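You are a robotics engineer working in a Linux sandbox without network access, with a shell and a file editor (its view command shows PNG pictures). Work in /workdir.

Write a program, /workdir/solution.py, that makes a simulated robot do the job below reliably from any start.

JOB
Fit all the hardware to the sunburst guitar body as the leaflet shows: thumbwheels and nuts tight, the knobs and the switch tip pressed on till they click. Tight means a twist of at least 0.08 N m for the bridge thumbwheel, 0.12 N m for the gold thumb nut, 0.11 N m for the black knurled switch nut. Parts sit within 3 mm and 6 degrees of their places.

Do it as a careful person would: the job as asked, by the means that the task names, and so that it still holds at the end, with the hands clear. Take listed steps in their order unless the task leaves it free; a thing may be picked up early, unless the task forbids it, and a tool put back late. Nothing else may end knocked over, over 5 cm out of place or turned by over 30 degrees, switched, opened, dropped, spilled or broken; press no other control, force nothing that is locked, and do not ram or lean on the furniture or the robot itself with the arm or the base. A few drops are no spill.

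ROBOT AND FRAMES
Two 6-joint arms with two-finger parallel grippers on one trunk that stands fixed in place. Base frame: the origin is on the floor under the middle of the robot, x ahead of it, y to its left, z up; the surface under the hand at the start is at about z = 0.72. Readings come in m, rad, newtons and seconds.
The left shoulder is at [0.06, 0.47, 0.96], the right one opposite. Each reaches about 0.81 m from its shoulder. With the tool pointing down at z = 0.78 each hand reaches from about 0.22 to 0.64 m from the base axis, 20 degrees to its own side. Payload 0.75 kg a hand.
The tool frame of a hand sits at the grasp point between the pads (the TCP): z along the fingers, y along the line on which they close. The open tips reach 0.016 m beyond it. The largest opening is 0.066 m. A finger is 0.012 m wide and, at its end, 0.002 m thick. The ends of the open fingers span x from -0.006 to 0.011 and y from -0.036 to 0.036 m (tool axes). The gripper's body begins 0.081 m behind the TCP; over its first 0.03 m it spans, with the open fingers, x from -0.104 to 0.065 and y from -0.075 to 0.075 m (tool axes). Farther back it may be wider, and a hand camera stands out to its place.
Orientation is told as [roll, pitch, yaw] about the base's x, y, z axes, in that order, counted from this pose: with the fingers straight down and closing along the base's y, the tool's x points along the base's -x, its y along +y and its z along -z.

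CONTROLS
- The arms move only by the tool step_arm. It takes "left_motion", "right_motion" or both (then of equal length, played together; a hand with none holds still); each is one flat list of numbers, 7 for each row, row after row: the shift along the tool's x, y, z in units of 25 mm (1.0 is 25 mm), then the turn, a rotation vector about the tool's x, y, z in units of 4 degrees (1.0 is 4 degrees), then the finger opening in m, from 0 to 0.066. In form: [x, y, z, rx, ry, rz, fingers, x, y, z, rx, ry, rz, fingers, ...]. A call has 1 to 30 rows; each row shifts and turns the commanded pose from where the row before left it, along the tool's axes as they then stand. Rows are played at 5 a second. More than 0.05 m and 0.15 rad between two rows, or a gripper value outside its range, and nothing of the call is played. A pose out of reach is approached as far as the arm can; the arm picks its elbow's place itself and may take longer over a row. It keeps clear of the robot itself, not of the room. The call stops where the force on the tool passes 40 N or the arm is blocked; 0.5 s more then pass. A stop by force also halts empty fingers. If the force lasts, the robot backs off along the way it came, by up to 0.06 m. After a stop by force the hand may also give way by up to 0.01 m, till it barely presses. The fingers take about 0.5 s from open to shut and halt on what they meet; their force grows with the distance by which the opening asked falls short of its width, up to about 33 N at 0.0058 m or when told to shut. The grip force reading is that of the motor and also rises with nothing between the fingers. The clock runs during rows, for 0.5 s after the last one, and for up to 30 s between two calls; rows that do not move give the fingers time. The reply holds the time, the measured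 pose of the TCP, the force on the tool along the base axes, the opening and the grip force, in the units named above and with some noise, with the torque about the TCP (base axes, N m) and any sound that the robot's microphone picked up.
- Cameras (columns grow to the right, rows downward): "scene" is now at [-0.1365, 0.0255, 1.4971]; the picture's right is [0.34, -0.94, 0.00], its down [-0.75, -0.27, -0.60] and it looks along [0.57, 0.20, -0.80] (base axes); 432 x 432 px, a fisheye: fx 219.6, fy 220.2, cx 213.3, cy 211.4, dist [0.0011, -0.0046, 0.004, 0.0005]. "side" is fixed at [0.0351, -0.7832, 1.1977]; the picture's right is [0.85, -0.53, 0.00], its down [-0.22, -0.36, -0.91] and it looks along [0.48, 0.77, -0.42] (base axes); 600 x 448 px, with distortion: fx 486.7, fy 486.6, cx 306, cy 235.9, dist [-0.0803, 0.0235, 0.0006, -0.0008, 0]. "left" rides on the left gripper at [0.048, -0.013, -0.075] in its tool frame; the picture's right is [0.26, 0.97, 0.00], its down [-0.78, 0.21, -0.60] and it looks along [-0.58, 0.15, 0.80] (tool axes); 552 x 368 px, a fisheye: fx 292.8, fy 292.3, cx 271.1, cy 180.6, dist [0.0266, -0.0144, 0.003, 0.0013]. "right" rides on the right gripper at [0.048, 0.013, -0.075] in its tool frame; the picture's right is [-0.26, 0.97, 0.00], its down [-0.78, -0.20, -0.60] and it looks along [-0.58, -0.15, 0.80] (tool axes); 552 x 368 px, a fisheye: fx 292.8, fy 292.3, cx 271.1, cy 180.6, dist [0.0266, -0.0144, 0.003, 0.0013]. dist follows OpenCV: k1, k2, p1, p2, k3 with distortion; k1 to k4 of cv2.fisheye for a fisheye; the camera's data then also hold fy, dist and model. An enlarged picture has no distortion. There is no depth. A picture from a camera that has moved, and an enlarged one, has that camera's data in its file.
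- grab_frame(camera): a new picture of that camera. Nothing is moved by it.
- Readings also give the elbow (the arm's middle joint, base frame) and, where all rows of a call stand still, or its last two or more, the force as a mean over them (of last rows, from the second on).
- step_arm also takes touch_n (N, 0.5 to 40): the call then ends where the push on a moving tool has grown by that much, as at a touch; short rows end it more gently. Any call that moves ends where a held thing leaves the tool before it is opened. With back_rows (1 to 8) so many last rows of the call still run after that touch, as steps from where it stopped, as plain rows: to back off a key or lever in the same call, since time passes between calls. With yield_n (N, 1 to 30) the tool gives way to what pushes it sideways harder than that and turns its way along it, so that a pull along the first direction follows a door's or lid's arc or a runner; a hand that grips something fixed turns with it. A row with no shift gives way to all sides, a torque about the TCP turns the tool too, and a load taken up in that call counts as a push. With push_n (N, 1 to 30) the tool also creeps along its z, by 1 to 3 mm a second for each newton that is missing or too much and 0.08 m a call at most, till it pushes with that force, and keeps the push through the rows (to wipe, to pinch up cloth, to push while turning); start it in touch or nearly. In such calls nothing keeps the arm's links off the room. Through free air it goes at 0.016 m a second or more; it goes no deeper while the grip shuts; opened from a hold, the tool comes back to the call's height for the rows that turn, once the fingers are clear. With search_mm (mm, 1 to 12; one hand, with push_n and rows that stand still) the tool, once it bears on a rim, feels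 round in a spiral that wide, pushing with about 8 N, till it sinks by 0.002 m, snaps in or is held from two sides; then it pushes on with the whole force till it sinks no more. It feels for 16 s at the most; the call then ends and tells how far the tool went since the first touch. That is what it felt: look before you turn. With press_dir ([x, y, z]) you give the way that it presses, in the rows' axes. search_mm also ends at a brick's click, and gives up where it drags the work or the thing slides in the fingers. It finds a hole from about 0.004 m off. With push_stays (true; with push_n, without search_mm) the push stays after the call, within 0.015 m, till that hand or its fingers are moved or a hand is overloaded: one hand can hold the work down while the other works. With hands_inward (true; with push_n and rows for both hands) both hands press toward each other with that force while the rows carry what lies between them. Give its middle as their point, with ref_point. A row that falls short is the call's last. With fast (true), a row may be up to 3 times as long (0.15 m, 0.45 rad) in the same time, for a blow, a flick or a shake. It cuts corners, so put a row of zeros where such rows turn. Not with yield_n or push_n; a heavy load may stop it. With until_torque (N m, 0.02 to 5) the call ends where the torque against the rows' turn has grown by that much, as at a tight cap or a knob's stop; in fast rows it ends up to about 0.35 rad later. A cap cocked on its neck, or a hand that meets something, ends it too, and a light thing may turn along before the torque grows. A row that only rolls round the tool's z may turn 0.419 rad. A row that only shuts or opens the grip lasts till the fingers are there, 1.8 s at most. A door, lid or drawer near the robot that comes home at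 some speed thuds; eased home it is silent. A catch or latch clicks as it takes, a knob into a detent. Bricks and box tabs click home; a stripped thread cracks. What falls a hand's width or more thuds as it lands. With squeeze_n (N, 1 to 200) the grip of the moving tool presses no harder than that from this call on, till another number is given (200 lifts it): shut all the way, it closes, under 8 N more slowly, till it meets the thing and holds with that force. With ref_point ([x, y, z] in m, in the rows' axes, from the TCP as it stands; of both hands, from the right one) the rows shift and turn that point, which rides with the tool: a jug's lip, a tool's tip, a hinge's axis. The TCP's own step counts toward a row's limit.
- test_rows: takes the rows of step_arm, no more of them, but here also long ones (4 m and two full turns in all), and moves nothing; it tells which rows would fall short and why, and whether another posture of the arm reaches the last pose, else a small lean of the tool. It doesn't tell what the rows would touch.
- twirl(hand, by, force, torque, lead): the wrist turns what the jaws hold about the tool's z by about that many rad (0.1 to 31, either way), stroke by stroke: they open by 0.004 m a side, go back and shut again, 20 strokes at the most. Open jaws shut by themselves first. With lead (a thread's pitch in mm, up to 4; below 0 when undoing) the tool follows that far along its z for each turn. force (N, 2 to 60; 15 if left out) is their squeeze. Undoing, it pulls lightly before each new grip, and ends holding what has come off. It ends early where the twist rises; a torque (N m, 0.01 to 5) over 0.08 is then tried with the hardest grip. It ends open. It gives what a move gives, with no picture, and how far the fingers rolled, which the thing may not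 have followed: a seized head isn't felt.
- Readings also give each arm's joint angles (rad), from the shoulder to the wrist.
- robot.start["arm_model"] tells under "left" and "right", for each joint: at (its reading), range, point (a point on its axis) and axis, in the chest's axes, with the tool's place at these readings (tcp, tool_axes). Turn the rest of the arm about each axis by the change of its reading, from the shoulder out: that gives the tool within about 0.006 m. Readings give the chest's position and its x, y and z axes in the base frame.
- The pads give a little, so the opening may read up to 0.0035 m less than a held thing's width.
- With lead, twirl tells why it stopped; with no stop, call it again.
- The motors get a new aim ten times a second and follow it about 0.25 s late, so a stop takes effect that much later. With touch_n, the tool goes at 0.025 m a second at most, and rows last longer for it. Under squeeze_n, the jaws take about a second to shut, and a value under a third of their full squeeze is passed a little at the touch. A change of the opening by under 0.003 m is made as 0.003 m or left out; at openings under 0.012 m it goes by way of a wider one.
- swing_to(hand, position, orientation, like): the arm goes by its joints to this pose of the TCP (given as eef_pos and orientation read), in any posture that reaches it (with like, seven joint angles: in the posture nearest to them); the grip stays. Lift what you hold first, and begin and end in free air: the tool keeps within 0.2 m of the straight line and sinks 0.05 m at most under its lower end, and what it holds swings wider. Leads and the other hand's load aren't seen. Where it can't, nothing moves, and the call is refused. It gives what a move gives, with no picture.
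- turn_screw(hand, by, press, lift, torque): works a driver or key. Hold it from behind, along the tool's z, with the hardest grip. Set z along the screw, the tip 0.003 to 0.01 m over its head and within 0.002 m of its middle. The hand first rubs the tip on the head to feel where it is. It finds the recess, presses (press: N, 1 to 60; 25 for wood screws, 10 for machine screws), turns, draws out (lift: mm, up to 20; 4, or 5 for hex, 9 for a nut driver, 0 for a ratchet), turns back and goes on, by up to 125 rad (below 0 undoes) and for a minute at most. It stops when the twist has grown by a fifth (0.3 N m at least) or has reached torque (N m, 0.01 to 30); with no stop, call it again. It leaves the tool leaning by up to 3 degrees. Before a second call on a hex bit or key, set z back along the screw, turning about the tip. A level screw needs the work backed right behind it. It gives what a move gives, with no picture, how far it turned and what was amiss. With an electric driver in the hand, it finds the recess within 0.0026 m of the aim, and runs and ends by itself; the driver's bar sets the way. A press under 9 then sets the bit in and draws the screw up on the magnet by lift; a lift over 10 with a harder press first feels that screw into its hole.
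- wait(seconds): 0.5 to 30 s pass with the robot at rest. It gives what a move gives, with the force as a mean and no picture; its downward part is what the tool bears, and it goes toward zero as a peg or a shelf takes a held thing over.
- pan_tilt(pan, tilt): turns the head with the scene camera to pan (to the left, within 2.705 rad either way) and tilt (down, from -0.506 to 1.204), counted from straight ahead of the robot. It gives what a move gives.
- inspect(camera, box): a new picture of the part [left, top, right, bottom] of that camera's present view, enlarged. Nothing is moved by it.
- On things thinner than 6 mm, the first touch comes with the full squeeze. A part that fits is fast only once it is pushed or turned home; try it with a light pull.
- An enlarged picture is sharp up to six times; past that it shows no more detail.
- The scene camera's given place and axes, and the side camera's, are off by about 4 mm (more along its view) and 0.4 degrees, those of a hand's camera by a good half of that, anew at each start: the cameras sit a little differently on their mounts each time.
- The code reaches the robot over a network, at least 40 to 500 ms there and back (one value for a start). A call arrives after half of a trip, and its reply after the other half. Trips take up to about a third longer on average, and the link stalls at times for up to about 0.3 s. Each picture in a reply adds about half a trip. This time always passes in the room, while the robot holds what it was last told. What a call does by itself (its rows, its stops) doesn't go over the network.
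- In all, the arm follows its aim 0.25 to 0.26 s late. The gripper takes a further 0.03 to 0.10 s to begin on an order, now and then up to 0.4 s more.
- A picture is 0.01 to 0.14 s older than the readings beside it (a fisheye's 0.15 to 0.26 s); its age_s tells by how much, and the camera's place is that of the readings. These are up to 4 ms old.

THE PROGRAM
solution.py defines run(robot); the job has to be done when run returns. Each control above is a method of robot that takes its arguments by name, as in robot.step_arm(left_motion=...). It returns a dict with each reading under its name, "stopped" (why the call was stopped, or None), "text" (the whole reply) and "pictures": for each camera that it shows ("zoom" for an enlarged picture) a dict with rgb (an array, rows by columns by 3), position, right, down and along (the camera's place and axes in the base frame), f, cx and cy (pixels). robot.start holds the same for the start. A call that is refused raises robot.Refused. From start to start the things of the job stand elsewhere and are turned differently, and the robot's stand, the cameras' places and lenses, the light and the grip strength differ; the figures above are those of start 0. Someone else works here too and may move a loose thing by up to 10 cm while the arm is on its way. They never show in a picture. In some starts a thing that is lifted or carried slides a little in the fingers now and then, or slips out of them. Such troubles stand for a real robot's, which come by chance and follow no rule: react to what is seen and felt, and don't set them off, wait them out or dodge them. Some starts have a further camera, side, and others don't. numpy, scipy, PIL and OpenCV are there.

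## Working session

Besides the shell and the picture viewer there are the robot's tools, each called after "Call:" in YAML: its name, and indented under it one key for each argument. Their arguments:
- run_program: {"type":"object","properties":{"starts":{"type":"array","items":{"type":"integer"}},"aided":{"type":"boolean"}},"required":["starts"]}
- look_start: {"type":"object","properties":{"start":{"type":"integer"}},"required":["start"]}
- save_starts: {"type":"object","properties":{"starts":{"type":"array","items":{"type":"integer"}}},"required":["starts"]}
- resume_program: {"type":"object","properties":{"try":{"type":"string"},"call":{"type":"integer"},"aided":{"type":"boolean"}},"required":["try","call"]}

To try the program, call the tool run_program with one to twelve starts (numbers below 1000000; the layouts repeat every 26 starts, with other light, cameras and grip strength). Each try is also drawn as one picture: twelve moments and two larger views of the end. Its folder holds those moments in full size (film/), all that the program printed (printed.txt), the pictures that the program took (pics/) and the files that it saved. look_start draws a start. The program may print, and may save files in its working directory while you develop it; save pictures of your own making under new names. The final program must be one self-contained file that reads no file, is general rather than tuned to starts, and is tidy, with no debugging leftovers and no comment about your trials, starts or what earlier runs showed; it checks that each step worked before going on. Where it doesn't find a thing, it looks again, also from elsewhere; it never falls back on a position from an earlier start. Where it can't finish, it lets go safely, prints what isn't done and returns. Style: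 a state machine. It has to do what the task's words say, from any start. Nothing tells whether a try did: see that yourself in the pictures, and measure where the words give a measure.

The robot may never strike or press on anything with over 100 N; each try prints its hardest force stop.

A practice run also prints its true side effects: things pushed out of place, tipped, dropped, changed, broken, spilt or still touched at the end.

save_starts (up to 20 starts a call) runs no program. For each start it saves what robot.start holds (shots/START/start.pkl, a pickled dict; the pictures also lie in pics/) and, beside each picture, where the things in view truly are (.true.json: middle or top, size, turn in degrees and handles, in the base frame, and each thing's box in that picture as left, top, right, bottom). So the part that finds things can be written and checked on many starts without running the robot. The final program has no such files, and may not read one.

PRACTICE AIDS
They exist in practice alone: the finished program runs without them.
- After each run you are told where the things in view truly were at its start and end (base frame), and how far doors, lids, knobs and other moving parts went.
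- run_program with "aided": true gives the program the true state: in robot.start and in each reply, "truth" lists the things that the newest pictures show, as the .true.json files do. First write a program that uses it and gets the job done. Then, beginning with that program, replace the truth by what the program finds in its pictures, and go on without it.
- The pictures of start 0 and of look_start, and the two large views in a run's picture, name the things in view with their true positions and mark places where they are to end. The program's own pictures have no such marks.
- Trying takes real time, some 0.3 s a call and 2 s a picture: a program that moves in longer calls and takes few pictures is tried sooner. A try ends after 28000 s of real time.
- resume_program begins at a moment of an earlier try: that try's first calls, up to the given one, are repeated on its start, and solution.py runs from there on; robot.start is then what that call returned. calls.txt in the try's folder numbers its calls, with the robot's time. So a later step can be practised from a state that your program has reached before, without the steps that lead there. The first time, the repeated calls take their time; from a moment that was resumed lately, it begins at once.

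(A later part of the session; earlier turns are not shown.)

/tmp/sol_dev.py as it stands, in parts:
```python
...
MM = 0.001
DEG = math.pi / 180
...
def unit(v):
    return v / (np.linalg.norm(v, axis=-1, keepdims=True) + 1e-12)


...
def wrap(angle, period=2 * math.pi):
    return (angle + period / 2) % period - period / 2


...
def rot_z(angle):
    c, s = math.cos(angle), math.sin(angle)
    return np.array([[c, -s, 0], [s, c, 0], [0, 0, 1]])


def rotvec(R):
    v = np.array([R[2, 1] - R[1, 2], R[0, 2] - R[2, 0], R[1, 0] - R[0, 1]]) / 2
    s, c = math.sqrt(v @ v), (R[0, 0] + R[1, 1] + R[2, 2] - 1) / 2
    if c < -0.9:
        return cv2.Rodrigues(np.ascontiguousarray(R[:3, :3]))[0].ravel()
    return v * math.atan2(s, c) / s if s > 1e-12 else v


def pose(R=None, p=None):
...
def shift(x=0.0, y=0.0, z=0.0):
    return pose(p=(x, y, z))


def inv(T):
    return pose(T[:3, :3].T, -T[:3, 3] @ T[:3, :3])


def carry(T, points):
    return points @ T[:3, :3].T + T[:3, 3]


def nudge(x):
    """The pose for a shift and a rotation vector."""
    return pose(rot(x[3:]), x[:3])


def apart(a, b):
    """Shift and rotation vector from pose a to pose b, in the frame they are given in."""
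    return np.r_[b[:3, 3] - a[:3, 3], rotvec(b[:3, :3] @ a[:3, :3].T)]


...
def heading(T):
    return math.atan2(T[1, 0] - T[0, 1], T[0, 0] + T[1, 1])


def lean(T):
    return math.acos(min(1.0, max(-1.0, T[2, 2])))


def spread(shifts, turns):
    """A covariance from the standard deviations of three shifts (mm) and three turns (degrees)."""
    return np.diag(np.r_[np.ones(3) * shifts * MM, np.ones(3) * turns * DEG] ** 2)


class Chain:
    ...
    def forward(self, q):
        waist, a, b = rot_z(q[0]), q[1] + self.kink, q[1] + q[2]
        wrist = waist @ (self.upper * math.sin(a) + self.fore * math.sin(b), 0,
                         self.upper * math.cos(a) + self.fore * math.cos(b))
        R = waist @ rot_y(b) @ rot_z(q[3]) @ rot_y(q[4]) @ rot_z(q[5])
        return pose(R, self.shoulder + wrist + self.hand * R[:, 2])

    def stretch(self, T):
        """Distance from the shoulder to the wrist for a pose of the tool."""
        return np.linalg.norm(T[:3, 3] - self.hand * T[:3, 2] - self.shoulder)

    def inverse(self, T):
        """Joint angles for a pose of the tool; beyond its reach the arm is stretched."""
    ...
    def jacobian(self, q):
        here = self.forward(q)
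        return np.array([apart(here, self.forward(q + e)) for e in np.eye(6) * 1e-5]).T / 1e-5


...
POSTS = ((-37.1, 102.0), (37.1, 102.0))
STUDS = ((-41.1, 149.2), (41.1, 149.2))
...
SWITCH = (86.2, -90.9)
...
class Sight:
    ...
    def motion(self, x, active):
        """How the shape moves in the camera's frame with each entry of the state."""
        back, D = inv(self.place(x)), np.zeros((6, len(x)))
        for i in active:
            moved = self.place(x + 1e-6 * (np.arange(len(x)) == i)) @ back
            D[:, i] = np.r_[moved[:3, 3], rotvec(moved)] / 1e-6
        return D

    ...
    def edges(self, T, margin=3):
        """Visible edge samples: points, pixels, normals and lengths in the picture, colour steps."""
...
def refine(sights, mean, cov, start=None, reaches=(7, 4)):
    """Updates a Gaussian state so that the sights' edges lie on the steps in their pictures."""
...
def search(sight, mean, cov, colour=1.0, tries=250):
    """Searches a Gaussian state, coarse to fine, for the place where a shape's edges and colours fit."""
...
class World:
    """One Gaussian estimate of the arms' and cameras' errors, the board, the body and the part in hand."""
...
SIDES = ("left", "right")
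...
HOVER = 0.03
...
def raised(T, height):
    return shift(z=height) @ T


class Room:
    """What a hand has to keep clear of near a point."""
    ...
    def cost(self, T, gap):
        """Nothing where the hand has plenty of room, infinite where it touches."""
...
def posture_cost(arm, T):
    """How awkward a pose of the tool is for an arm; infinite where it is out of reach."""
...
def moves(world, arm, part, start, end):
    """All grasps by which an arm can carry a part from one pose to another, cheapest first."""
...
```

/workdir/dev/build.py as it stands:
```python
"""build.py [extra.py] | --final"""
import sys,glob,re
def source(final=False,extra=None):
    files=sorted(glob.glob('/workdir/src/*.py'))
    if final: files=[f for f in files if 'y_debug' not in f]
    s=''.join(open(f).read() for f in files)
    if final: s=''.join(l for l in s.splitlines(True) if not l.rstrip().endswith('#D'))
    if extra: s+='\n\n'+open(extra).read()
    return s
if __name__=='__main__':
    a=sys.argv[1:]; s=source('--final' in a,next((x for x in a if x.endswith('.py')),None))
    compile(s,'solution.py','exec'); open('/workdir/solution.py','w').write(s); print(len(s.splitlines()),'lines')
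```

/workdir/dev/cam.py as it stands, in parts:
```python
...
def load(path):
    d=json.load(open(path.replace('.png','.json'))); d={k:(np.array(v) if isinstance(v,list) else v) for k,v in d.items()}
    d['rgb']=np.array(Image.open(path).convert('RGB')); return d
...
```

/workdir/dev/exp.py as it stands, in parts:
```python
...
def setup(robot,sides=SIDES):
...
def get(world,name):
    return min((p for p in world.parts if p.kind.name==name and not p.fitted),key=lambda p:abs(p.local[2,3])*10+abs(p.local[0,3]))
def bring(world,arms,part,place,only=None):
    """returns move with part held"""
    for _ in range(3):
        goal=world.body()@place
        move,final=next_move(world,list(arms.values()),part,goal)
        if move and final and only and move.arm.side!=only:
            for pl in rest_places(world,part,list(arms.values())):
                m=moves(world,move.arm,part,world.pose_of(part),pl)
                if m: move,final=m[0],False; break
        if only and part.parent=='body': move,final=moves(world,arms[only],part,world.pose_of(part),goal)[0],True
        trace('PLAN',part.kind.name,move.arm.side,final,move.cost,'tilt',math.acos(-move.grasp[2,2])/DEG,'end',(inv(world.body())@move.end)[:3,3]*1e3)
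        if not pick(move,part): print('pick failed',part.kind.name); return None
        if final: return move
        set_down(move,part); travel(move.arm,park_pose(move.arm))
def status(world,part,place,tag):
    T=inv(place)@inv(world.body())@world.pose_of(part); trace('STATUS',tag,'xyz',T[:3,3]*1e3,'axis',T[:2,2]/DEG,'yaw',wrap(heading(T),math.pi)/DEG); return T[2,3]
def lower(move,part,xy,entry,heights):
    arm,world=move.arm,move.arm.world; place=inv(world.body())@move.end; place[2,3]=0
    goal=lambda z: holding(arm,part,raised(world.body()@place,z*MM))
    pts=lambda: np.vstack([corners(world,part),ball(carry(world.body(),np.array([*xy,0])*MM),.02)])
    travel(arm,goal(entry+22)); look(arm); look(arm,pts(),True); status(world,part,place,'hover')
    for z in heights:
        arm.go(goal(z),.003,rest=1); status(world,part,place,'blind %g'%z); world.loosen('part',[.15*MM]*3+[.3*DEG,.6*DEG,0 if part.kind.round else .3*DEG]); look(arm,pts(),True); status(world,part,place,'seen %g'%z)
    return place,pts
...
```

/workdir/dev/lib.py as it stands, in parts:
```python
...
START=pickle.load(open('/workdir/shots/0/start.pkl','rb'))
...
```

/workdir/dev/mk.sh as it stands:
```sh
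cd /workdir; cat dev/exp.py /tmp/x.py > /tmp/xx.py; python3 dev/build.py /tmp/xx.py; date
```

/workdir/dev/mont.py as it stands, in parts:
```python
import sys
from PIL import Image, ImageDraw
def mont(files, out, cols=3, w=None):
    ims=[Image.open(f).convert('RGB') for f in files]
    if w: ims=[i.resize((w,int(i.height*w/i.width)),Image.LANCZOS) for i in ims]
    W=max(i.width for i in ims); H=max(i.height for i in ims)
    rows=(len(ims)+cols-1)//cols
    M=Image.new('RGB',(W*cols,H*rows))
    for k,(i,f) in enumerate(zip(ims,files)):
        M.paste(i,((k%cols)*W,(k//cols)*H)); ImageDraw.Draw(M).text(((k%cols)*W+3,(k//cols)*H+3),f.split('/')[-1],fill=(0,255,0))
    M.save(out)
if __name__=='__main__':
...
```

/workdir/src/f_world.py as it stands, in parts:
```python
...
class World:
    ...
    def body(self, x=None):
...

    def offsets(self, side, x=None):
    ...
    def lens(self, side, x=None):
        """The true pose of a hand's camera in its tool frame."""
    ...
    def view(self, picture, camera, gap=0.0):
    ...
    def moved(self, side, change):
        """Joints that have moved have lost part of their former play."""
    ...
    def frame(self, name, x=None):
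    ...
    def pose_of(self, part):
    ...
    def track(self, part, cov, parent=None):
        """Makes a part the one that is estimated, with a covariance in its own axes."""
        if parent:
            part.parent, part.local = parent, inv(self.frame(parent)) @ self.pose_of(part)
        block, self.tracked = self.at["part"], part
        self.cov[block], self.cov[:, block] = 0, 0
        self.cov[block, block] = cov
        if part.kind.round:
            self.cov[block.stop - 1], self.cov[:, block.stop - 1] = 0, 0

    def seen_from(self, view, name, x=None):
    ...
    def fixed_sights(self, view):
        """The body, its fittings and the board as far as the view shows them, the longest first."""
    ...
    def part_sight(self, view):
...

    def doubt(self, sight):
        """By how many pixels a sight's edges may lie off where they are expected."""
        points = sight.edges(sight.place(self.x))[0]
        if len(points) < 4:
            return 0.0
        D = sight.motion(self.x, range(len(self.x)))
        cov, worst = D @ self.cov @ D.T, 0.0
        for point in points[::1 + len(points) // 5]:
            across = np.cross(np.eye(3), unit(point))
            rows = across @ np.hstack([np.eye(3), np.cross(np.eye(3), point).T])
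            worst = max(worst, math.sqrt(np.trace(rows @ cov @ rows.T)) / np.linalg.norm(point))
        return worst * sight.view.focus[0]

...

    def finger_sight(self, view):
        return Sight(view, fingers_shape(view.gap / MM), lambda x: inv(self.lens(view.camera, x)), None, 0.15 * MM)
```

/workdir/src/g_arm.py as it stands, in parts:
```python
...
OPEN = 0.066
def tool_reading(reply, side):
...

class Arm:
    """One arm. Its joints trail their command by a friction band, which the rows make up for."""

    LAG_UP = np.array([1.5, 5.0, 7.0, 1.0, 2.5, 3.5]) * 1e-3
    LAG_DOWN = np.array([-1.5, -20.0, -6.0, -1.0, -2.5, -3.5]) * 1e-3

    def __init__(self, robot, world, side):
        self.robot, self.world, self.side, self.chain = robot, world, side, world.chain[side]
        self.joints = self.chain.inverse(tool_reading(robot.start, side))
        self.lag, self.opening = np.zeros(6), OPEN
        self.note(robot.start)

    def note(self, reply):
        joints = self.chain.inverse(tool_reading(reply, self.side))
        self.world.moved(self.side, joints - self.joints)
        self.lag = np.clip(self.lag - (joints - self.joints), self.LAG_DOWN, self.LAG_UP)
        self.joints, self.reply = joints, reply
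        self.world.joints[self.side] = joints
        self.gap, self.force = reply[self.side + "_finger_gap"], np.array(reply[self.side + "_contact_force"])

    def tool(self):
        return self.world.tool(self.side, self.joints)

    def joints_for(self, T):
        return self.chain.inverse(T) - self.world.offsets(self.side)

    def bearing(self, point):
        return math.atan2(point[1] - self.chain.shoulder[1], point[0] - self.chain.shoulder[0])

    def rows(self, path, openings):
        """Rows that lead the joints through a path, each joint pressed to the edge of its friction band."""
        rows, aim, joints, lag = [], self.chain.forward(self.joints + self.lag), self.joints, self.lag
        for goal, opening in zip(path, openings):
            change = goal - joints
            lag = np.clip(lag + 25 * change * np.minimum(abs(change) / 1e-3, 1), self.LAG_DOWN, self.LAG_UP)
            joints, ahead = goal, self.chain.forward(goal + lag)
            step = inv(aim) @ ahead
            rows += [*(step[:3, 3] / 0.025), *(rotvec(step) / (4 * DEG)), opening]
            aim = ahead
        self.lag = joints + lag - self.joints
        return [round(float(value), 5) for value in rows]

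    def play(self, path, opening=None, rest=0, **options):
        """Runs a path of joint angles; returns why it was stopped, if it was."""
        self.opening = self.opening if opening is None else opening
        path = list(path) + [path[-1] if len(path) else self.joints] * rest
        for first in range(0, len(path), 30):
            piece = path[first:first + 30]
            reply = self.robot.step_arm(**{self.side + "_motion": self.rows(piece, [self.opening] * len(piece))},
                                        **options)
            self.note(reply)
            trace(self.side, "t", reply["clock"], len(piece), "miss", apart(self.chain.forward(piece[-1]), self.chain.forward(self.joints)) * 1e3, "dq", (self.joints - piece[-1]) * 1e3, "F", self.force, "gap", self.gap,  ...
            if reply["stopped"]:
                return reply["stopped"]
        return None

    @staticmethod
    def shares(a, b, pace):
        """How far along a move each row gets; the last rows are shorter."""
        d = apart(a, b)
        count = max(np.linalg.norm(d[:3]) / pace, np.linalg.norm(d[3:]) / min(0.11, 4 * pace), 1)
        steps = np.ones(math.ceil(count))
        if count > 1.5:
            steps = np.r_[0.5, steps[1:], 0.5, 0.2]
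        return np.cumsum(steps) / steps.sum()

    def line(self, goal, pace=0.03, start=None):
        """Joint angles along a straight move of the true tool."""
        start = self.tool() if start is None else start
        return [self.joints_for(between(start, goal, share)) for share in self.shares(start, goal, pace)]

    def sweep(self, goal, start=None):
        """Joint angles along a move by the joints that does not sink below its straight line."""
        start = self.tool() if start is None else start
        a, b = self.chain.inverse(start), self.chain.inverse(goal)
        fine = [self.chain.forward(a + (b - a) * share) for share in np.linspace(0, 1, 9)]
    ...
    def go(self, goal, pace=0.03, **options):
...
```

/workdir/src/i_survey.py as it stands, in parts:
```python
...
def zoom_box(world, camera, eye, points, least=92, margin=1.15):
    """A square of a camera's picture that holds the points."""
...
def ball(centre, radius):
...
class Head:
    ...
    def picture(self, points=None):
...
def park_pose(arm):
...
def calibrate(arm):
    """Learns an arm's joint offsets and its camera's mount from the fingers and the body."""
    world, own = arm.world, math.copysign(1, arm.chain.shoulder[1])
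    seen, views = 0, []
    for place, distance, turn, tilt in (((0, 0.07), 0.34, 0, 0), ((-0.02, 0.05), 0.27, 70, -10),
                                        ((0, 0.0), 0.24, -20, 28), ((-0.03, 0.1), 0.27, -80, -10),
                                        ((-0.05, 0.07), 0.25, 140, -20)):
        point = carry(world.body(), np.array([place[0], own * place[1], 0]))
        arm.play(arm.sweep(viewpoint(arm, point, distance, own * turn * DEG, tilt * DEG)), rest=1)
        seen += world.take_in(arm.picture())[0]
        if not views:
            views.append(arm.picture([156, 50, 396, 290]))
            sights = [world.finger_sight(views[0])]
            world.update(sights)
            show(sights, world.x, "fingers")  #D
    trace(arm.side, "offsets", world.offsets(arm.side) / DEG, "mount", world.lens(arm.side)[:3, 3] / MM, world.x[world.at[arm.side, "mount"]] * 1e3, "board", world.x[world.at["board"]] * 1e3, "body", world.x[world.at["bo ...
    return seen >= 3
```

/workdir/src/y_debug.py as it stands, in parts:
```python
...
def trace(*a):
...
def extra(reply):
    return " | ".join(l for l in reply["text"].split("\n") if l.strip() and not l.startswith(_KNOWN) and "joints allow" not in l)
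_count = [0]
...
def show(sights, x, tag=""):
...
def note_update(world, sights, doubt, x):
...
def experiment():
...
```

```bash
cd /workdir; cat > /tmp/a.py <<'E'
import pickle,numpy as np,sys
np.set_printoptions(precision=0,suppress=True,linewidth=250)
D=pickle.load(open(f'/workdir/runs/015_start35/data.pkl','rb')); side='left'
qc=np.array([d[3][side][0][-1] for d in D]); q=np.array([d[3][side][1] for d in D]); r=np.array([d[3][side][2] for d in D])[:,[0,1,3,4,5,6]]
for j in range(6):
    A=np.c_[r[:,j],np.ones(len(r))]; c=np.linalg.lstsq(A,q[:,j],rcond=None)[0]; s=np.sign(c[0]); off=np.median(q[:,j]-s*r[:,j]); print(j,'%.4f %.4f'%(c[0],off),'sd %.2f'%((q[:,j]-s*r[:,j]).std()*1e3))
    rr=s*r[:,j]+off
    for nm,v in (('cmd',qc[:,j]),('ik ',q[:,j]),('enc',rr)): print(nm,' '.join('%3.0f'%x for x in (v[88:118]-qc[88,j])*1e3))
E
python3 /tmp/a.py
```

```text
0 -0.9989 -0.0005 sd 0.67
cmd   0   3   6   9  12  15  18  15  12   9   6   3   0  -3  -6  -9 -12 -15 -18 -15 -12  -9  -6  -3   0   3   6   9  12  12
ik    2   2   4   5  10  11  16  16  15  11  11   7   2   2  -1  -6  -7 -12 -13 -13 -13 -10  -8  -4  -2   0   3   7   9  10
enc   0   0   4   4   9  11  16  16  14  11  11   6   2   2  -1  -7  -8 -14 -14 -14 -14 -10  -8  -5  -3   0   2   6   9   9
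1 0.9997 -0.0003 sd 0.91
cmd   0   4   8  12  16  20  24  20  16  12   8   4   0  -4  -8 -12 -16 -20 -24 -20 -16 -12  -8  -4   0   4   8  12  16  16
ik   -7  -1   3   5   3  11   9  10  11  12  12  12  11  11   8   6   4  -1  -3  -4  -6  -5  -7  -8  -5  -7  -2   0   5   4
enc  -7  -2   4   4   5  11  11  11  11  11  11  11  11  11  11   9   5  -0  -3  -5  -5  -5  -7  -7  -7  -5  -2   2   4   5
2 0.9997 0.0001 sd 1.29
cmd   0  -3  -6  -9 -12 -15 -18 -15 -12  -9  -6  -3   0   3   6   9  12  15  18  15  12   9   6   3   0  -3  -6  -9 -12 -12
ik    2  -6  -8 -11  -6  -9  -5  -6  -5  -5  -6   7  10   7  10  13  14  20  20  21  23  13  17  17   4   6  -2  -1  -7  -4
enc   1  -4  -9  -9  -9  -7  -6  -7  -4  -4  -2   8  10   8   7  10  14  19  22  21  22  15  15  15   8   3  -0  -2  -6  -6
3 -0.9949 -0.0000 sd 0.79
cmd   0   3   6   9  12  15  18  15  12   9   6   3   0  -3  -6  -9 -12 -15 -18 -15 -12  -9  -6  -3   0   3   6   9  12  12
ik   -3  -3  -3  -0  -0   5   5   5   5   5  -4  -3  -3 -12 -12 -12 -18 -18 -24 -23 -23 -21 -17 -16 -12  -8  -3  -3  -0  -0
enc  -3  -3  -3  -0  -0   5   5   5   5   5  -3  -3  -3 -12 -12 -12 -17 -17 -23 -23 -23 -21 -17 -16 -12  -9  -3  -3  -0  -0
4 0.9999 -0.0006 sd 1.19
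cmd   0  -3  -6  -9 -12 -15 -18 -15 -12  -9  -6  -3   0   3   6   9  12  15  18  15  12   9   6   3   0  -3  -6  -9 -12 -12
ik    5   9   7  -0  -5 -14 -19 -18 -17 -16  -9  -8  -9   5   5   4   9  11  22  16  14  16  11   7   8   3   1  -2  -3  -7
enc   7   7   7  -2  -2 -16 -18 -18 -18 -16 -11 -11 -11   5   7   7  10  12  21  16  16  16  12   9   5   5   2  -0  -4  -5
5 -0.9916 -0.0010 sd 1.12
cmd   0   3   6   9  12  15  18  15  12   9   6   3   0  -3  -6  -9 -12 -15 -18 -15 -12  -9  -6  -3   0   3   6   9  12  12
ik   -1   1   6   8  13  13  19  19  17  10  12   9   5   3   2  -3  -6 -10 -11 -10 -10  -9  -8  -4  -2   0   2   6   8   9
enc  -1   1   6   8  11  15  18  18  16  11  11   9   4   4   2  -3  -4 -10 -11 -11 -11  -8  -6  -4  -3  -1   2   6   8   8
```

```bash
cd /workdir; cat > /tmp/a.py <<'E'
exec(open('/workdir/dev/lib.py').read())
ch=World(START).chain
for run,side in (('015_start35','left'),('015_start11','right')):
    D=pickle.load(open(f'/workdir/runs/{run}/data.pkl','rb'))
    qc=np.array([d[3][side][0][-1] for d in D]); q=np.array([d[3][side][1] for d in D]); r=np.array([d[3][side][2] for d in D])[:,[0,1,3,4,5,6]]*[-1,1,1,-1,1,-1]; dq=np.diff(r,axis=0,prepend=r[:1])
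    tau=np.array([-ch[side].jacobian(q[i]).T@np.r_[d[3][side][3],d[3][side][4]] for i,d in enumerate(D)])
    st=[i for i,d in enumerate(D) if d[0]=='go']+[len(D)]
    for a,b in list(zip(st,st[1:]))[(0 if side=='left' else 1):]:
        print(run,side,q[a].round(2))
        for j in range(6):
            lag=(qc-q)[a:b,j]; c=np.polyfit(lag,tau[a:b,j],1); up,dn=dq[a:b,j]>7e-4,dq[a:b,j]<-7e-4
            print(j,'k %.0f res %.2f'%(c[0],(tau[a:b,j]-np.polyval(c,lag)).std()),'up %.2f+-%.2f down %.2f+-%.2f'%(np.median(tau[a:b,j][up]),tau[a:b,j][up].std(),np.median(tau[a:b,j][dn]),tau[a:b,j][dn].std()), ' '.join('%.1f%s'%(tau[i,j],'+' if dq[i,j]>7e-4 else "'" if dq[i,j]<-7e-4 else '') for i in range(a,min(b,a+30))) if j in (1,2) and side=='left' else '')
E
python3 /tmp/a.py
```

```text
015_start35 left [-0.3  0.1  2.1 -0.   0.9  0. ]
0 k -5 res 0.19 up -0.06+-0.19 down -0.05+-0.15 
1 k 22 res 0.36 up -0.17+-0.41 down -0.31+-0.39 -0.2 -0.2 -0.0' -0.6 -0.5 -0.2+ 0.2+ 0.4 -0.2 0.1 -0.0 -0.7' -0.1' -0.3' -0.2' -0.4' -0.4' -0.2' -0.3 -0.2 -0.4' -0.4 -0.3+ -0.3+ -0.4+ -0.2+ -0.1+ 0.1+ -0.4+ -0.2+
2 k 230 res 0.60 up 1.33+-0.38 down -1.30+-0.61 2.0 0.8 0.3 -1.2 -1.4' -1.4' -0.4' 0.1 -0.4 1.0 1.4+ 0.9+ 1.5+ 1.6+ 1.5+ 1.2 1.1+ 1.8+ 0.7 -0.1 -0.4 -1.3' -1.3' -1.9' -1.5 -1.4' -1.4' -1.1' -1.4' -1.4'
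3 k 20 res 0.09 up 0.07+-0.08 down -0.10+-0.10 
4 k 106 res 0.57 up 0.51+-0.53 down -0.83+-0.65 
5 k 4 res 0.04 up 0.02+-0.04 down -0.01+-0.03 
015_start35 left [-0.5  0.5  1.6 -0.   1.1  0. ]
0 k 3 res 0.20 up 0.12+-0.24 down -0.04+-0.18 
1 k 54 res 0.45 up 0.28+-0.51 down -1.04+-0.48 -0.2+ 0.4+ 0.3+ 0.1+ 0.4+ 1.2+ 0.7+ -0.2 -0.1 -1.2 -0.7 -0.9 -1.1' -1.6 -1.0' -1.1' -0.9' -1.4' -0.5' -1.1 0.6 0.3 0.1' 0.2+ 0.7 -0.0+ 1.4+ 0.7+ 0.2+ 0.5+
2 k 125 res 0.85 up 0.68+-0.76 down -0.41+-0.82 -1.6' -0.4 -0.2 -0.4 0.1+ 0.7+ -0.2 -0.5 0.1 -1.6' -0.1' -0.7 -0.2' -0.5' 0.4 0.2' 0.6' -0.4' 1.3' -0.3 2.0+ 1.4+ -0.2+ 0.1+ 1.3+ -0.8+ 1.1+ 0.4+ 0.1+ 0.1+
3 k 16 res 0.07 up 0.05+-0.08 down -0.04+-0.08 
4 k -28 res 0.57 up -0.08+-0.43 down 0.30+-0.64 
5 k 1 res 0.03 up 0.01+-0.03 down -0.01+-0.03 
015_start35 left [-0.6  0.9  0.8 -0.   1.5 -0. ]
0 k 16 res 0.21 up -0.05+-0.23 down -0.16+-0.18 
1 k -8 res 0.91 up -0.19+-0.83 down 0.27+-0.83 -0.9+ -1.3+ -1.5+ 1.8 0.3+ 1.5+ -1.2 0.6 1.0 0.4 0.4 2.0 0.2 -1.4 -0.3 1.0' 0.4' 1.6' -0.7' 0.7' -0.3 0.2 -0.5' -1.0 -0.7 -0.5+ -0.2+ 0.1+ -0.2+ 0.4+
2 k -17 res 1.76 up 1.44+-1.56 down -1.22+-1.56 -2.4' -2.7' -2.8' 1.4 -0.3 1.4+ -2.4+ 0.8' 1.4+ 1.0 0.8+ 3.0+ 1.5+ -0.9' 1.3' 3.0+ 2.5+ 3.3+ 0.6+ 2.7' 0.4+ 0.6' -0.2 -1.7 -1.3' -1.7' -1.2' -1.7' -1.3' -0.6
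3 k 18 res 0.07 up 0.05+-0.08 down -0.10+-0.06 
4 k 187 res 1.06 up 1.14+-1.39 down -1.00+-1.25 
5 k 2 res 0.02 up 0.02+-0.02 down -0.01+-0.02 
015_start11 right [0.5 0.5 1.6 0.  1.1 0. ]
0 k -3 res 0.21 up 0.05+-0.24 down 0.03+-0.22 
1 k 82 res 0.40 up 0.84+-0.48 down -1.31+-0.50 
2 k 74 res 0.68 up 0.58+-0.27 down -0.56+-0.79 
3 k 13 res 0.09 up -0.04+-0.09 down 0.04+-0.05 
4 k 18 res 0.41 up -0.01+-0.45 down 0.33+-0.34 
5 k 2 res 0.03 up -0.02+-0.04 down 0.02+-0.03 
```

```bash
cd /workdir; cat > /tmp/a.py <<'E'
exec(open('/workdir/dev/lib.py').read())
from scipy.optimize import minimize
np.set_printoptions(precision=2)
ch=World(START).chain
for run in ('015_start35','015_start11'):
  for side in SIDES:
    D=pickle.load(open(f'/workdir/runs/{run}/data.pkl','rb'))
    r=np.array([d[3][side][1] for d in D]); st=[i for i,d in enumerate(D) if d[0]=='go']+[len(D)]
    for a,b in zip(st,st[1:]):
        J=ch[side].jacobian(r[a]); 
        def sim(w):
            lag=np.zeros(6); c=D[a][3][side][0][0]; out=[]
            for d in D[a:b]:
                for p in d[3][side][0]: lag=np.clip(lag+p-c,-w/2,w/2); c=p
                out.append(c-lag)
            return r[a:b]-np.array(out)
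        def f(w):
            e=sim(abs(w)*1e-3); e=(e-e.mean(0))@J.T*1e3; return (e[:,:3]**2).sum()+(e[:,3:]**2).sum()*.05
        w=abs(minimize(f,[5,20,8,5,5,5],method='Powell',options=dict(xtol=.05)).x); e=sim(w*1e-3); E=(e-e.mean(0))@J.T*1e3
        E[:,:3]=E[:,:3]@rot_z(r[a][0]); E[:,3:]=E[:,3:]@rot_z(r[a][0])
        print(run[4:],side[0],'%.2f'%ch[side].stretch(ch[side].forward(r[a])),'w',w.round(0),'sd rad/tan/z',E.std(0),'step sd',np.diff(E,axis=0).std(0)[:3])
E
python3 /tmp/a.py
```

```text
start35 l 0.35 w [ 5. 19. 11.  5.  6.  4.] sd rad/tan/z [0.63 0.48 0.4  2.1  2.83 2.2 ] step sd [0.73 0.51 0.55]
start35 l 0.47 w [ 5. 25.  8.  4.  6.  4.] sd rad/tan/z [0.7  0.59 0.79 2.01 3.07 2.46] step sd [0.82 0.77 0.91]
start35 l 0.58 w [ 5. 30.  4.  7.  6.  6.] sd rad/tan/z [0.59 0.39 0.75 1.89 3.15 1.34] step sd [0.84 0.38 1.06]
start35 r 0.35 w [ 5. 19. 14.  5.  7.  4.] sd rad/tan/z [0.68 0.33 0.51 2.08 2.7  2.34] step sd [0.91 0.43 0.56]
start35 r 0.47 w [ 5. 26. 14.  4.  3.  5.] sd rad/tan/z [0.79 0.51 0.75 1.66 3.58 2.16] step sd [0.78 0.68 0.64]
start35 r 0.58 w [ 4. 28.  7.  7.  4.  5.] sd rad/tan/z [0.69 0.51 0.7  1.74 3.5  2.7 ] step sd [0.85 0.67 0.91]
start11 l 0.35 w [ 4. 19. 13.  4.  4.  5.] sd rad/tan/z [0.56 0.59 0.61 2.37 2.51 2.15] step sd [0.68 0.67 0.64]
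start11 l 0.47 w [ 6. 25.  9.  3.  5.  4.] sd rad/tan/z [0.82 0.5  0.83 1.96 3.81 2.81] step sd [0.96 0.48 0.9 ]
start11 r 0.35 w [ 4. 21. 13.  4.  7.  4.] sd rad/tan/z [0.6  0.52 0.39 1.87 2.94 2.43] step sd [0.67 0.72 0.43]
start11 r 0.47 w [ 5. 29. 12.  3.  4.  4.] sd rad/tan/z [0.93 0.52 0.5  1.51 2.76 2.71] step sd [0.72 0.65 0.54]
```

```bash
cd /workdir; a=$(ls runs/014_start59/o/*copper* | tail -10 | sed -n '1p;4p;6p;7p;8p;10p'); b=$(ls runs/014_start111/o/*washer* | tail -15| sed -n '1p;4p;6p;9p;12p;15p'); python3 dev/mont.py /tmp/m1.png 4 380 $a $b && echo ok
```

```text
ok
```

View /tmp/m1.png

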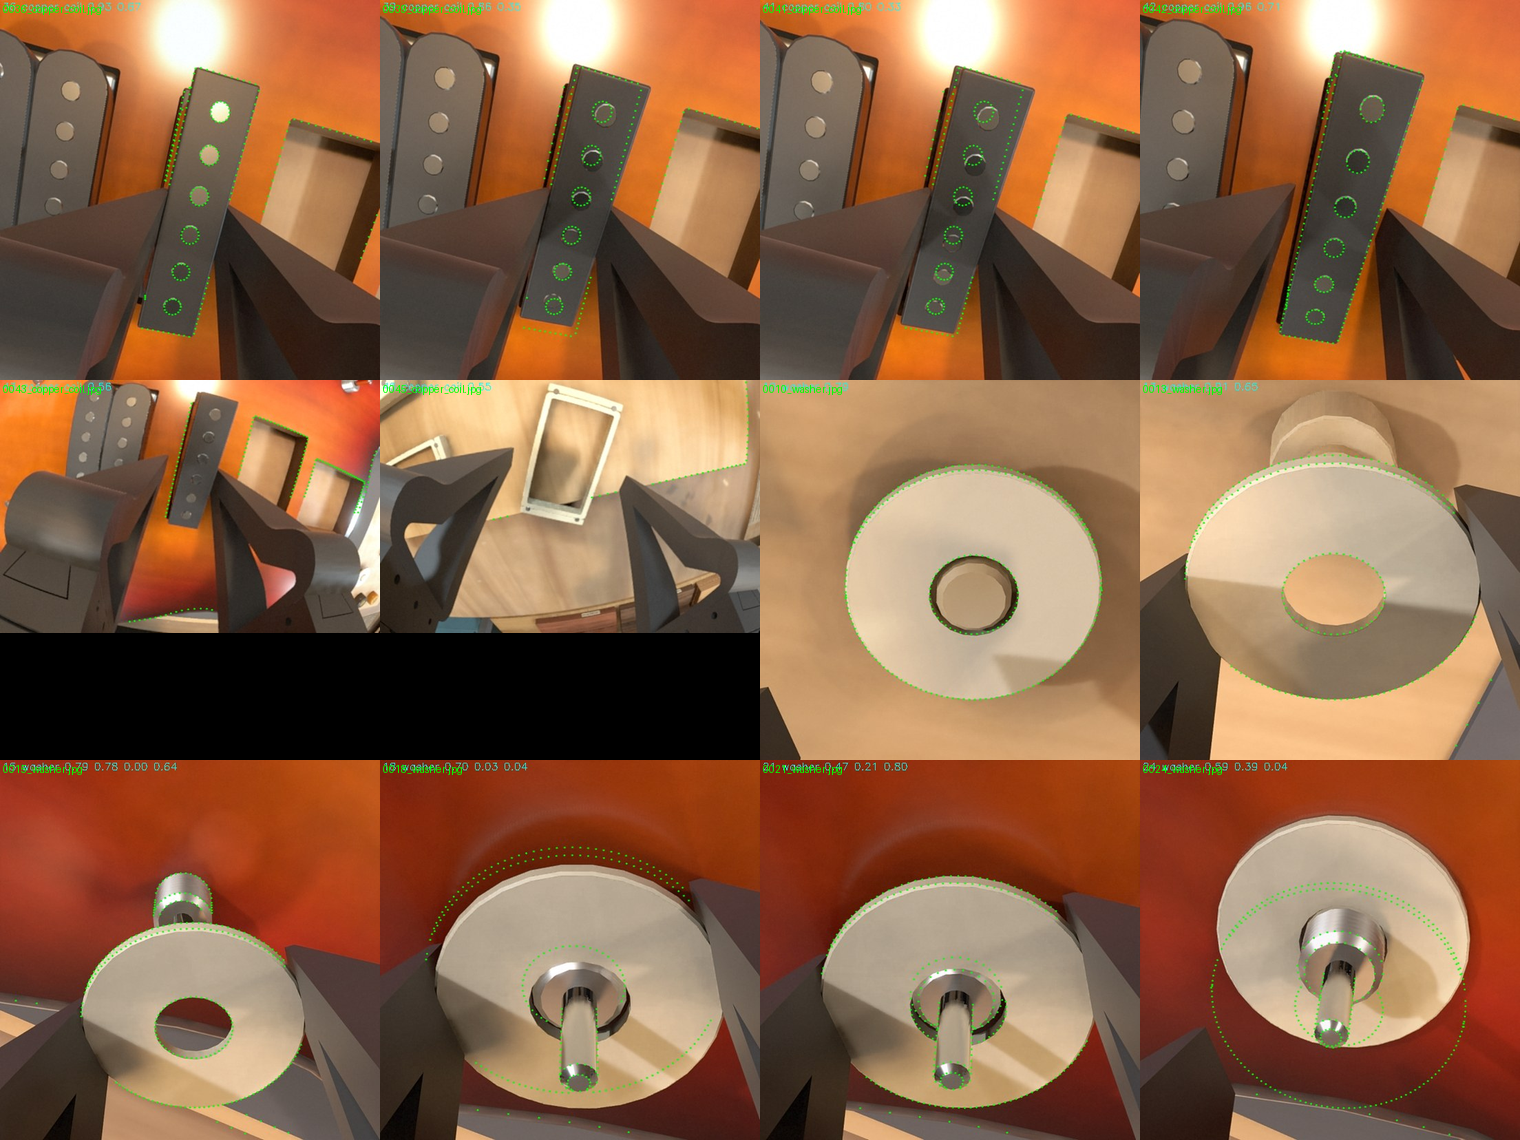

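```bash
cd /workdir; python3 - <<'E'
s=open('src/g_arm.py').read()
a=s.index('class Arm:'); b=s.index('    @staticmethod\n    def shares')
s=s[:a]+'''class Arm:
    """One arm. Its joints trail their command within a friction band, which the rows make up for.

    aim holds the joint angles that the present command gives in free air; lag is the command's lead on them.
    """

    def __init__(self, robot, world, side):
        self.robot, self.world, self.side, self.chain = robot, world, side, world.chain[side]
        self.joints = self.aim = self.chain.inverse(tool_reading(robot.start, side))
        self.lag, self.opening = np.zeros(6), OPEN
        self.note(robot.start)

    def note(self, reply):
        joints = self.chain.inverse(tool_reading(reply, self.side))
        self.world.moved(self.side, joints - self.joints)
        self.joints = self.world.joints[self.side] = joints
        self.gap, self.text = reply[self.side + "_finger_gap"], reply["text"]
        self.force, self.moment = (np.array(reply[self.side + name]) for name in ("_contact_force", "_moment"))

    def tool(self):
        return self.world.tool(self.side, self.joints)

    def aimed(self):
        return self.world.tool(self.side, self.aim)

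    def joints_for(self, T):
        return self.chain.inverse(T) - self.world.offsets(self.side)

    def bearing(self, point):
        return math.atan2(point[1] - self.chain.shoulder[1], point[0] - self.chain.shoulder[0])

    def rows(self, path):
        """Rows that lead the joints through a path, each joint pressed to the edge of its friction band."""
        rows, command = [], self.chain.forward(self.aim + self.lag)
        for goal in path:
            stretch, change = self.chain.stretch(command), goal - self.aim
            band = np.array([2.3, 2 + 21 * stretch, 10 - 11 * stretch, 2.2, 2.4, 2.2]) * 1e-3
            if change.any():
                self.lag = np.clip(self.lag + band * change * abs(change) / 0.6e-3 ** 2, -band, band)
            self.aim, ahead = goal, self.chain.forward(goal + self.lag)
            step, command = inv(command) @ ahead, ahead
            rows += [*(step[:3, 3] / 0.025), *(rotvec(step) / (4 * DEG)), self.opening]
        return [round(float(value), 5) for value in rows]

    def play(self, path, opening=None, rest=0, touching=False, **options):
        """Runs a path of joint angles; returns why it was stopped, if it was.

        Unless the hand ends touching something, what it missed the path by is taken as the command's error.
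        """
        self.opening = self.opening if opening is None else opening
        path, before = list(path) + [path[-1] if len(path) else self.aim] * rest, self.aim
        for first in range(0, len(path), 30):
            reply = self.robot.step_arm(**{self.side + "_motion": self.rows(path[first:first + 30])}, **options)
            self.note(reply)
            note_play(self, reply, len(path), touching, options)  #D
            if reply["stopped"]:
                self.aim, self.lag = self.joints, np.zeros(6)
                return reply["stopped"]
        if not touching:
            miss = np.linalg.norm(self.tool()[:3, 3] - self.aimed()[:3, 3])
            short = abs(self.aim - before).max() < 0.08 and miss < 2 * MM
            self.aim = self.aim + (0.6 if short else 1.0) * (self.joints - self.aim)
        return None

    def grip(self, opening, **options):
        return self.play([], opening, rest=2, touching=True, **options)

'''+s[b:]
s=s.replace("start = self.tool() if start is None else start","start = self.aimed() if start is None else start")
open('src/g_arm.py','w').write(s)

s=open('src/y_debug.py').read()
s=s.replace('''and "joints allow" not in l)''','''and "joints allow" not in l and not l.startswith(("stops so far", "stopped")))''')
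s+='''def note_play(arm, reply, n, touching, options):
    trace(arm.side[0].upper(), "t", reply["clock"], "rows", n, "touch" if touching else "miss", apart(arm.aimed(), arm.tool()) * 1e3, "F", arm.force, "Mz %.2f" % arm.moment[2], "gap", arm.gap * 1e3, (reply["stopped"] or "")[:150], options or "", extra(reply))
'''
open('src/y_debug.py','w').write(s)

s=open('src/f_world.py').read()
a=s.index('    def doubt'); b=s.index('    def finger_sight')
s=s[:a]+'''    def doubt(self, sight, cov):
        """By how many pixels a sight's edges may lie off where they are expected."""
        points = sight.edges(sight.place(self.x))[0]
        if len(points) < 4:
            return 0.0
        D = sight.motion(self.x, np.flatnonzero(np.diag(cov)))
        cov, worst = D @ cov @ D.T, 0.0
        for point in points[::1 + len(points) // 5]:
            across = np.cross(np.eye(3), unit(point))
            rows = across @ np.hstack([np.eye(3), np.cross(np.eye(3), point).T])
            worst = max(worst, math.sqrt(np.trace(rows @ cov @ rows.T)) / np.linalg.norm(point))
        return worst * sight.view.focus[0]

    def fit(self, sights, cov):
        """The state that lays the sights' edges on their pictures; the first one leads the search."""
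        doubt = self.doubt(sights[0], cov)
        start = search(sights[0], self.x, cov) if doubt > 5 else None
        x, cov = refine(sights, self.x, cov, start, (12, 7, 4) if doubt > 5 else (8, 4))
        note_update(self, sights, doubt, x)  #D
        return x, cov

    def accept(self, x, cov):
        if self.tracked:
            self.tracked.local = self.tracked.local @ nudge(x[self.at["part"]])
        x[self.at["part"]] = 0
        self.x, self.cov = x, cov

    def update(self, sights):
        """Takes in those sights that are borne out; tells whether any is."""
        while sights:
            estimate = self.fit(sights, self.cov)
            good = [sight for sight in sights if sight.match >= 0.33]
            if len(good) == len(sights):
                self.accept(*estimate)
                return True
            sights = good or sights[1:]
        return False

    def follow(self, sight, jumps):
        """Takes in a sight of the tracked part, allowing for ever larger jumps until it fits well."""
        best, block = (0.0, None), self.at["part"]
        for rank, jump in enumerate(jumps):
            cov = self.cov.copy()
            cov[block, block] += self.free_axes(jump)
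            estimate = self.fit([sight], cov)
            if sight.match - 0.05 * rank > best[0]:
                best = sight.match - 0.05 * rank, estimate
            if best[0] > 0.6:
                break
        sight.match = best[0]  #D
        if best[0] > 0.36:
            self.accept(*best[1])
        return best[0] > 0.36

    def take_in(self, view, jumps=()):
        """Updates from what is fixed in a view, then, given jumps, from the tracked part; tells if that is seen."""
        sights = self.fixed_sights(view)
        seen = self.update(sights)
        if jumps:
            sights.append(self.part_sight(view))
            seen = self.follow(sights[-1], jumps)
        show(sights, self.x, self.tracked.kind.name if self.tracked else "")  #D
        return seen

'''+s[b:]
s=s.replace('''        self.cov[block, block] = cov
        if part.kind.round:
            self.cov[block.stop - 1], self.cov[:, block.stop - 1] = 0, 0
''','''        self.cov[block, block] = self.free_axes(cov)

    def free_axes(self, cov):
        """A covariance of the tracked part, without the spin if that does not show."""
        keep = np.r_[np.ones(5), not self.tracked.kind.round]
        return cov * np.outer(keep, keep)
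''')
open('src/f_world.py','w').write(s)
s=open('src/i_survey.py').read().replace("world.take_in(arm.picture())[0]","world.take_in(arm.picture())"); open('src/i_survey.py','w').write(s)
E
cat > src/k_handle.py <<'E'


# ---------------------------------------------------------------- handling

def at_rest(sideways, turn):
    """The covariance of a part that lies on something level."""
    return spread(np.array([sideways, sideways, 0.15 * sideways]), np.array([0.1, 0.1, 1]) * turn)


RESTING = (at_rest(0.05, 0.1), at_rest(5, 8))
HELD = (spread(0.08, 0.15), spread(np.array([1.5, 0.4, 1.5]), np.array([1.5, 5, 1.5])),
        spread(np.array([4, 0.6, 4]), np.array([3, 14, 3])))


def travel(arm, goal, opening=None):
    """Goes to a pose by way of a height at which the hand and its load clear everything."""
    here, high = arm.aimed(), arm.world.body()[2, 3] + 0.075
    d = apart(here, goal)
    if np.linalg.norm(d[:2]) > 0.02 or np.linalg.norm(d[3:]) > 0.25:
        up, over = (raised(T, max(0.0, high - T[2, 3])) for T in (here, goal))
        path = arm.line(up) if up[2, 3] > here[2, 3] + 2 * MM else []
        arm.play(path + arm.sweep(raised(over, 8 * MM), up), opening)
    return arm.go(goal, 0.02, opening=opening, rest=1)


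def look(arm, points=None, jumps=(), least=110):
    """Takes a picture, enlarged round the points if there are any, and updates the world from it."""
    world = arm.world
    eye = arm.tool() @ world.lens(arm.side)
    box = None if points is None else zoom_box(world, arm.side, eye, points, least, 1.25)
    return world.take_in(arm.picture(box), jumps)


def corners(world, part):
    return carry(world.pose_of(part), part.kind.corners)


def aligned(kind, T, like):
    """The pose T of a part, spun about its axis as near to another pose as its symmetry allows."""
    turn = heading(inv(T) @ like)
    return T @ pose(rot_z(turn if kind.round else math.pi * round(turn / math.pi)))


def pick(move, part):
    """Finds a part close up, closes the fingers on it and lifts it; tells whether it is held."""
    arm, kind, world = move.arm, part.kind, move.arm.world
    goal = lambda: aligned(kind, world.pose_of(part), move.start) @ move.grasp
    travel(arm, raised(goal(), HOVER), move.gap)
    look(arm)
    world.track(part, at_rest(3, 4) if lean(move.start) < 10 * DEG else spread(2, 5))
    if not look(arm, np.vstack([corners(world, part), ball(world.pose_of(part)[:3, 3], 0.018)]), RESTING):
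        return False
    for height in (8 * MM, 0):
        arm.go(raised(goal(), height), 0.008, rest=1)
        look(arm, corners(world, part), RESTING)
        trace("grasp error", apart(raised(goal(), height), arm.tool()) * 1e3)  #D
    arm.grip(0.0)
    part.local = aligned(kind, part.local, inv(world.frame(part.parent)) @ move.start)
    world.track(part, spread(np.array([0.8, 0.4, 0.8]), np.array([1.2, 2.0, 1.2])), arm.side)
    part.local[1, 3] = 0.0
    arm.go(raised(arm.tool(), HOVER), 0.012, rest=1)
    held = look(arm, corners(world, part), HELD)
    trace("held", held, arm.gap, apart(inv(move.grasp), part.local) * 1e3)  #D
    return held


def holding(part, T):
    """The tool's pose that puts the held part at T."""
    return T @ inv(part.local)


def set_down(move, part):
    """Sets a held part down on the body and lets go."""
    arm, world = move.arm, move.arm.world
    place = inv(world.body()) @ move.end
    goal = lambda height: holding(part, raised(world.body() @ place, height))
    travel(arm, goal(HOVER))
    look(arm)
    arm.go(goal(7 * MM), 0.01, rest=1)
    look(arm, None, HELD)
    arm.go(goal(0), 0.004, rest=1, touching=True)
    arm.grip(part.kind.grip_width + 8 * MM)
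    world.track(part, at_rest(1.5, 3), "body")
    part.local = pose(rot_z(heading(part.local)), (*part.local[:2, 3], 0))
    arm.go(raised(arm.tool(), HOVER), 0.012, rest=1)
    return look(arm, corners(world, part), RESTING)


def wiggle(arm, goal, radius, rows):
    """Joint angles that circle ever wider round a pose of the tool, and come back to it."""
    turns = np.arange(1, rows) * 1.3
    return [arm.joints_for(shift(*(radius * min(1.0, 0.35 + turn / 9) * np.array([math.cos(turn), math.sin(turn)])))
                           @ goal) for turn in turns] + [arm.joints_for(goal)]


def stroke_range(arm, room, T, grasp, gap):
    """The longest run of bearings, falling as a thread tightens, at which an arm can hold a part at T."""
    bearings = np.arange(360, -360, -6) * DEG
    poses = [pose(rot_z(bearing), T[:3, 3]) @ grasp for bearing in bearings[:60]]
    fine = [posture_cost(arm, P) < math.inf and room.cost(P, gap) < math.inf for P in poses] * 2
    best, run = [], []
    for bearing, ok in zip(bearings, fine):
        run = run + [bearing] if ok else []
        best = max(best, run, key=len)
    spare = max(0, len(best) - 48) // 2
    return np.array(best[spare:len(best) - spare])
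E
cat > dev/exp2.py <<'E'
def insert(move,part,xy,entry,final):
    arm,world=move.arm,move.arm.world; place=inv(world.body())@move.end; place[2,3]=0
    goal=lambda z: holding(part,raised(world.body()@place,z*MM))
    pts=lambda: np.vstack([corners(world,part),ball(carry(world.body(),np.array([*xy,0])*MM),.02)])
    see=lambda tag: (look(arm,pts(),HELD),status(world,part,place,tag))[1]/MM
    travel(arm,goal(entry+20)); look(arm); see('hover')
    arm.go(goal(entry+7),.006,rest=1); see('near')
    for k in range(6):
        arm.go(goal(entry+2.2),.003,rest=1); see('ready')
        arm.go(goal(entry-2.2),.0015,rest=1,touching=True); z=see('peck')
        if z<entry-1.2: break
        arm.play(wiggle(arm,goal(entry-2.2),1.6*MM,12),rest=1,touching=True); z=see('wiggle')
        if z<entry-1.2 or part.kind.name=='thumb nut': break
    if final<entry-3:
        arm.go(goal((z+final)/2),.003,rest=1,touching=True); see('half')
        arm.go(goal(final),.003,rest=1,touching=True); see('down')
    return place,pts
def leave(arm,part,place,pts):
    world=arm.world; arm.grip(part.kind.grip_width+7*MM)
    world.track(part,spread(np.array([.5,.5,2]),1),'body')
    arm.go(raised(arm.tool(),HOVER),.012,rest=1); look(arm); look(arm,pts(),(spread(.1,.1),spread(np.array([1,1,5]),3),spread(5,10))); status(world,part,place,'left'); part.fitted=True
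def screw(move,part,place,pts,B,n,over=3):
    arm,world=move.arm,move.arm.world; grasp=move.grasp; total=0; gap=part.kind.grip_width+8*MM
    upright=-grasp[2,2]>.98; per=3 if upright else 1; stops=0
    z=(inv(world.body())@world.pose_of(part))[2,3]
    def at(b,dz=0): return pose(rot_z(b),carry(world.body(),np.r_[place[:2,3],z+dz]))@grasp
    seq=lambda B:np.r_[B[per:-1:per],B[-1]]
    for i in range(n):
        if i:
            arm.go(at(B[0]),.003); arm.grip(0.)
        else: grasp=inv(part.local)
        stop=arm.play([arm.joints_for(at(b,-(1.5 if i==0 else .3)*MM)) for b in seq(B)],touching=True,fast=upright,**({'until_torque':.2} if stops<2 else {}))
        done=wrap(B[0]-heading(arm.tool()@inv(grasp))-3)+3; total+=done; stops+=bool(stop); grasp=move.grasp
        arm.grip(gap); Bk=B[B>B[0]-done+.02][::-1]
        if i==0: world.track(part,spread(.1,.1),'body'); part.local=raised(place,z)
        arm.play([arm.joints_for(at(b,.5*MM)) for b in seq(np.r_[Bk[:1],Bk,B[0]])],rest=1,fast=upright)
        part.local=raised(place,z); world.track(part,spread(np.array([.15,.15,1.2]),.3))
        ok=look(arm,pts(),(spread(.01,.01),spread(np.array([.3,.3,3]),1))); z=part.local[2,3]
        trace('STROKE',i,'turned %.0f total %.2f'%(done/DEG,total/2/math.pi),'ok',ok,'xyz %.2f %.2f %.2f'%tuple((part.local[:3,3]-place[:3,3])*1e3),'stop',bool(stop))
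        stops+=stops>=2
        if stops>=2+over: break
E
cat > /tmp/x.py <<'E'
def run(robot):
    n=experiment(); world,arms=setup(robot,('left',) if n==59 else ('right',) if n==10 else SIDES)
    def do(name,xy,final,entry,only=None,turn=0,plan=None):
        part=get(world,name); move=bring(world,arms,part,shift(xy[0]*MM,xy[1]*MM,(plan or final)*MM),only,turn)
        if not move: return
        if turn:
            B=stroke_range(move.arm,Room(world,move.end[:3,3],part),move.end,move.grasp,part.kind.grip_width+8*MM); trace('RANGE',B[0]/DEG,B[-1]/DEG); move.end=pose(rot_z(B[0]),move.end[:3,3])
        a=insert(move,part,xy,entry,final)
        if turn: screw(move,part,*a,B,turn)
        leave(move.arm,part,*a); travel(move.arm,park_pose(move.arm))
    if n==7:
        do('thumbwheel',POSTS[0],4,21,'left',12,2); do('tailpiece',(0,149.2),3.5,22,'left'); do('thumb nut',STUDS[0],20,22,'left',14,15)
    if n==59:
        do('black pickup',(0,46.1),-13.5,0); do('copper coil',(0,0),-13.5,0); do('pickup ring',(0,46.1),0.5,12.7); do('coil cover',(0,0),0.5,12.4)
    if n==10:
        do('washer',SWITCH,3,9.1); do('switch nut',SWITCH,7,9.1,None,25,1.6)
E
python3 - <<'E'
s=open('/workdir/dev/exp.py').read(); s=s[:s.index('def lower')]
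s=s.replace("def bring(world,arms,part,place,only=None):","def bring(world,arms,part,place,only=None,turn=0):")
s=s.replace("        trace('PLAN'","""        if final and turn:
            room=Room(world,goal[:3,3],part); M=moves(world,move.arm,part,world.pose_of(part),goal)
            move=min(M,key=lambda m:m.cost+80/(1+len(stroke_range(m.arm,room,goal,m.grasp,part.kind.grip_width+8*MM))))
        trace('PLAN'""")
open('/workdir/dev/exp.py','w').write(s)
E
sed -i 's#cat dev/exp.py /tmp/x.py#cat dev/exp.py dev/exp2.py /tmp/x.py#' dev/mk.sh; sh dev/mk.sh
```

```text
1655 lines
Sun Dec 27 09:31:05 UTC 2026
```

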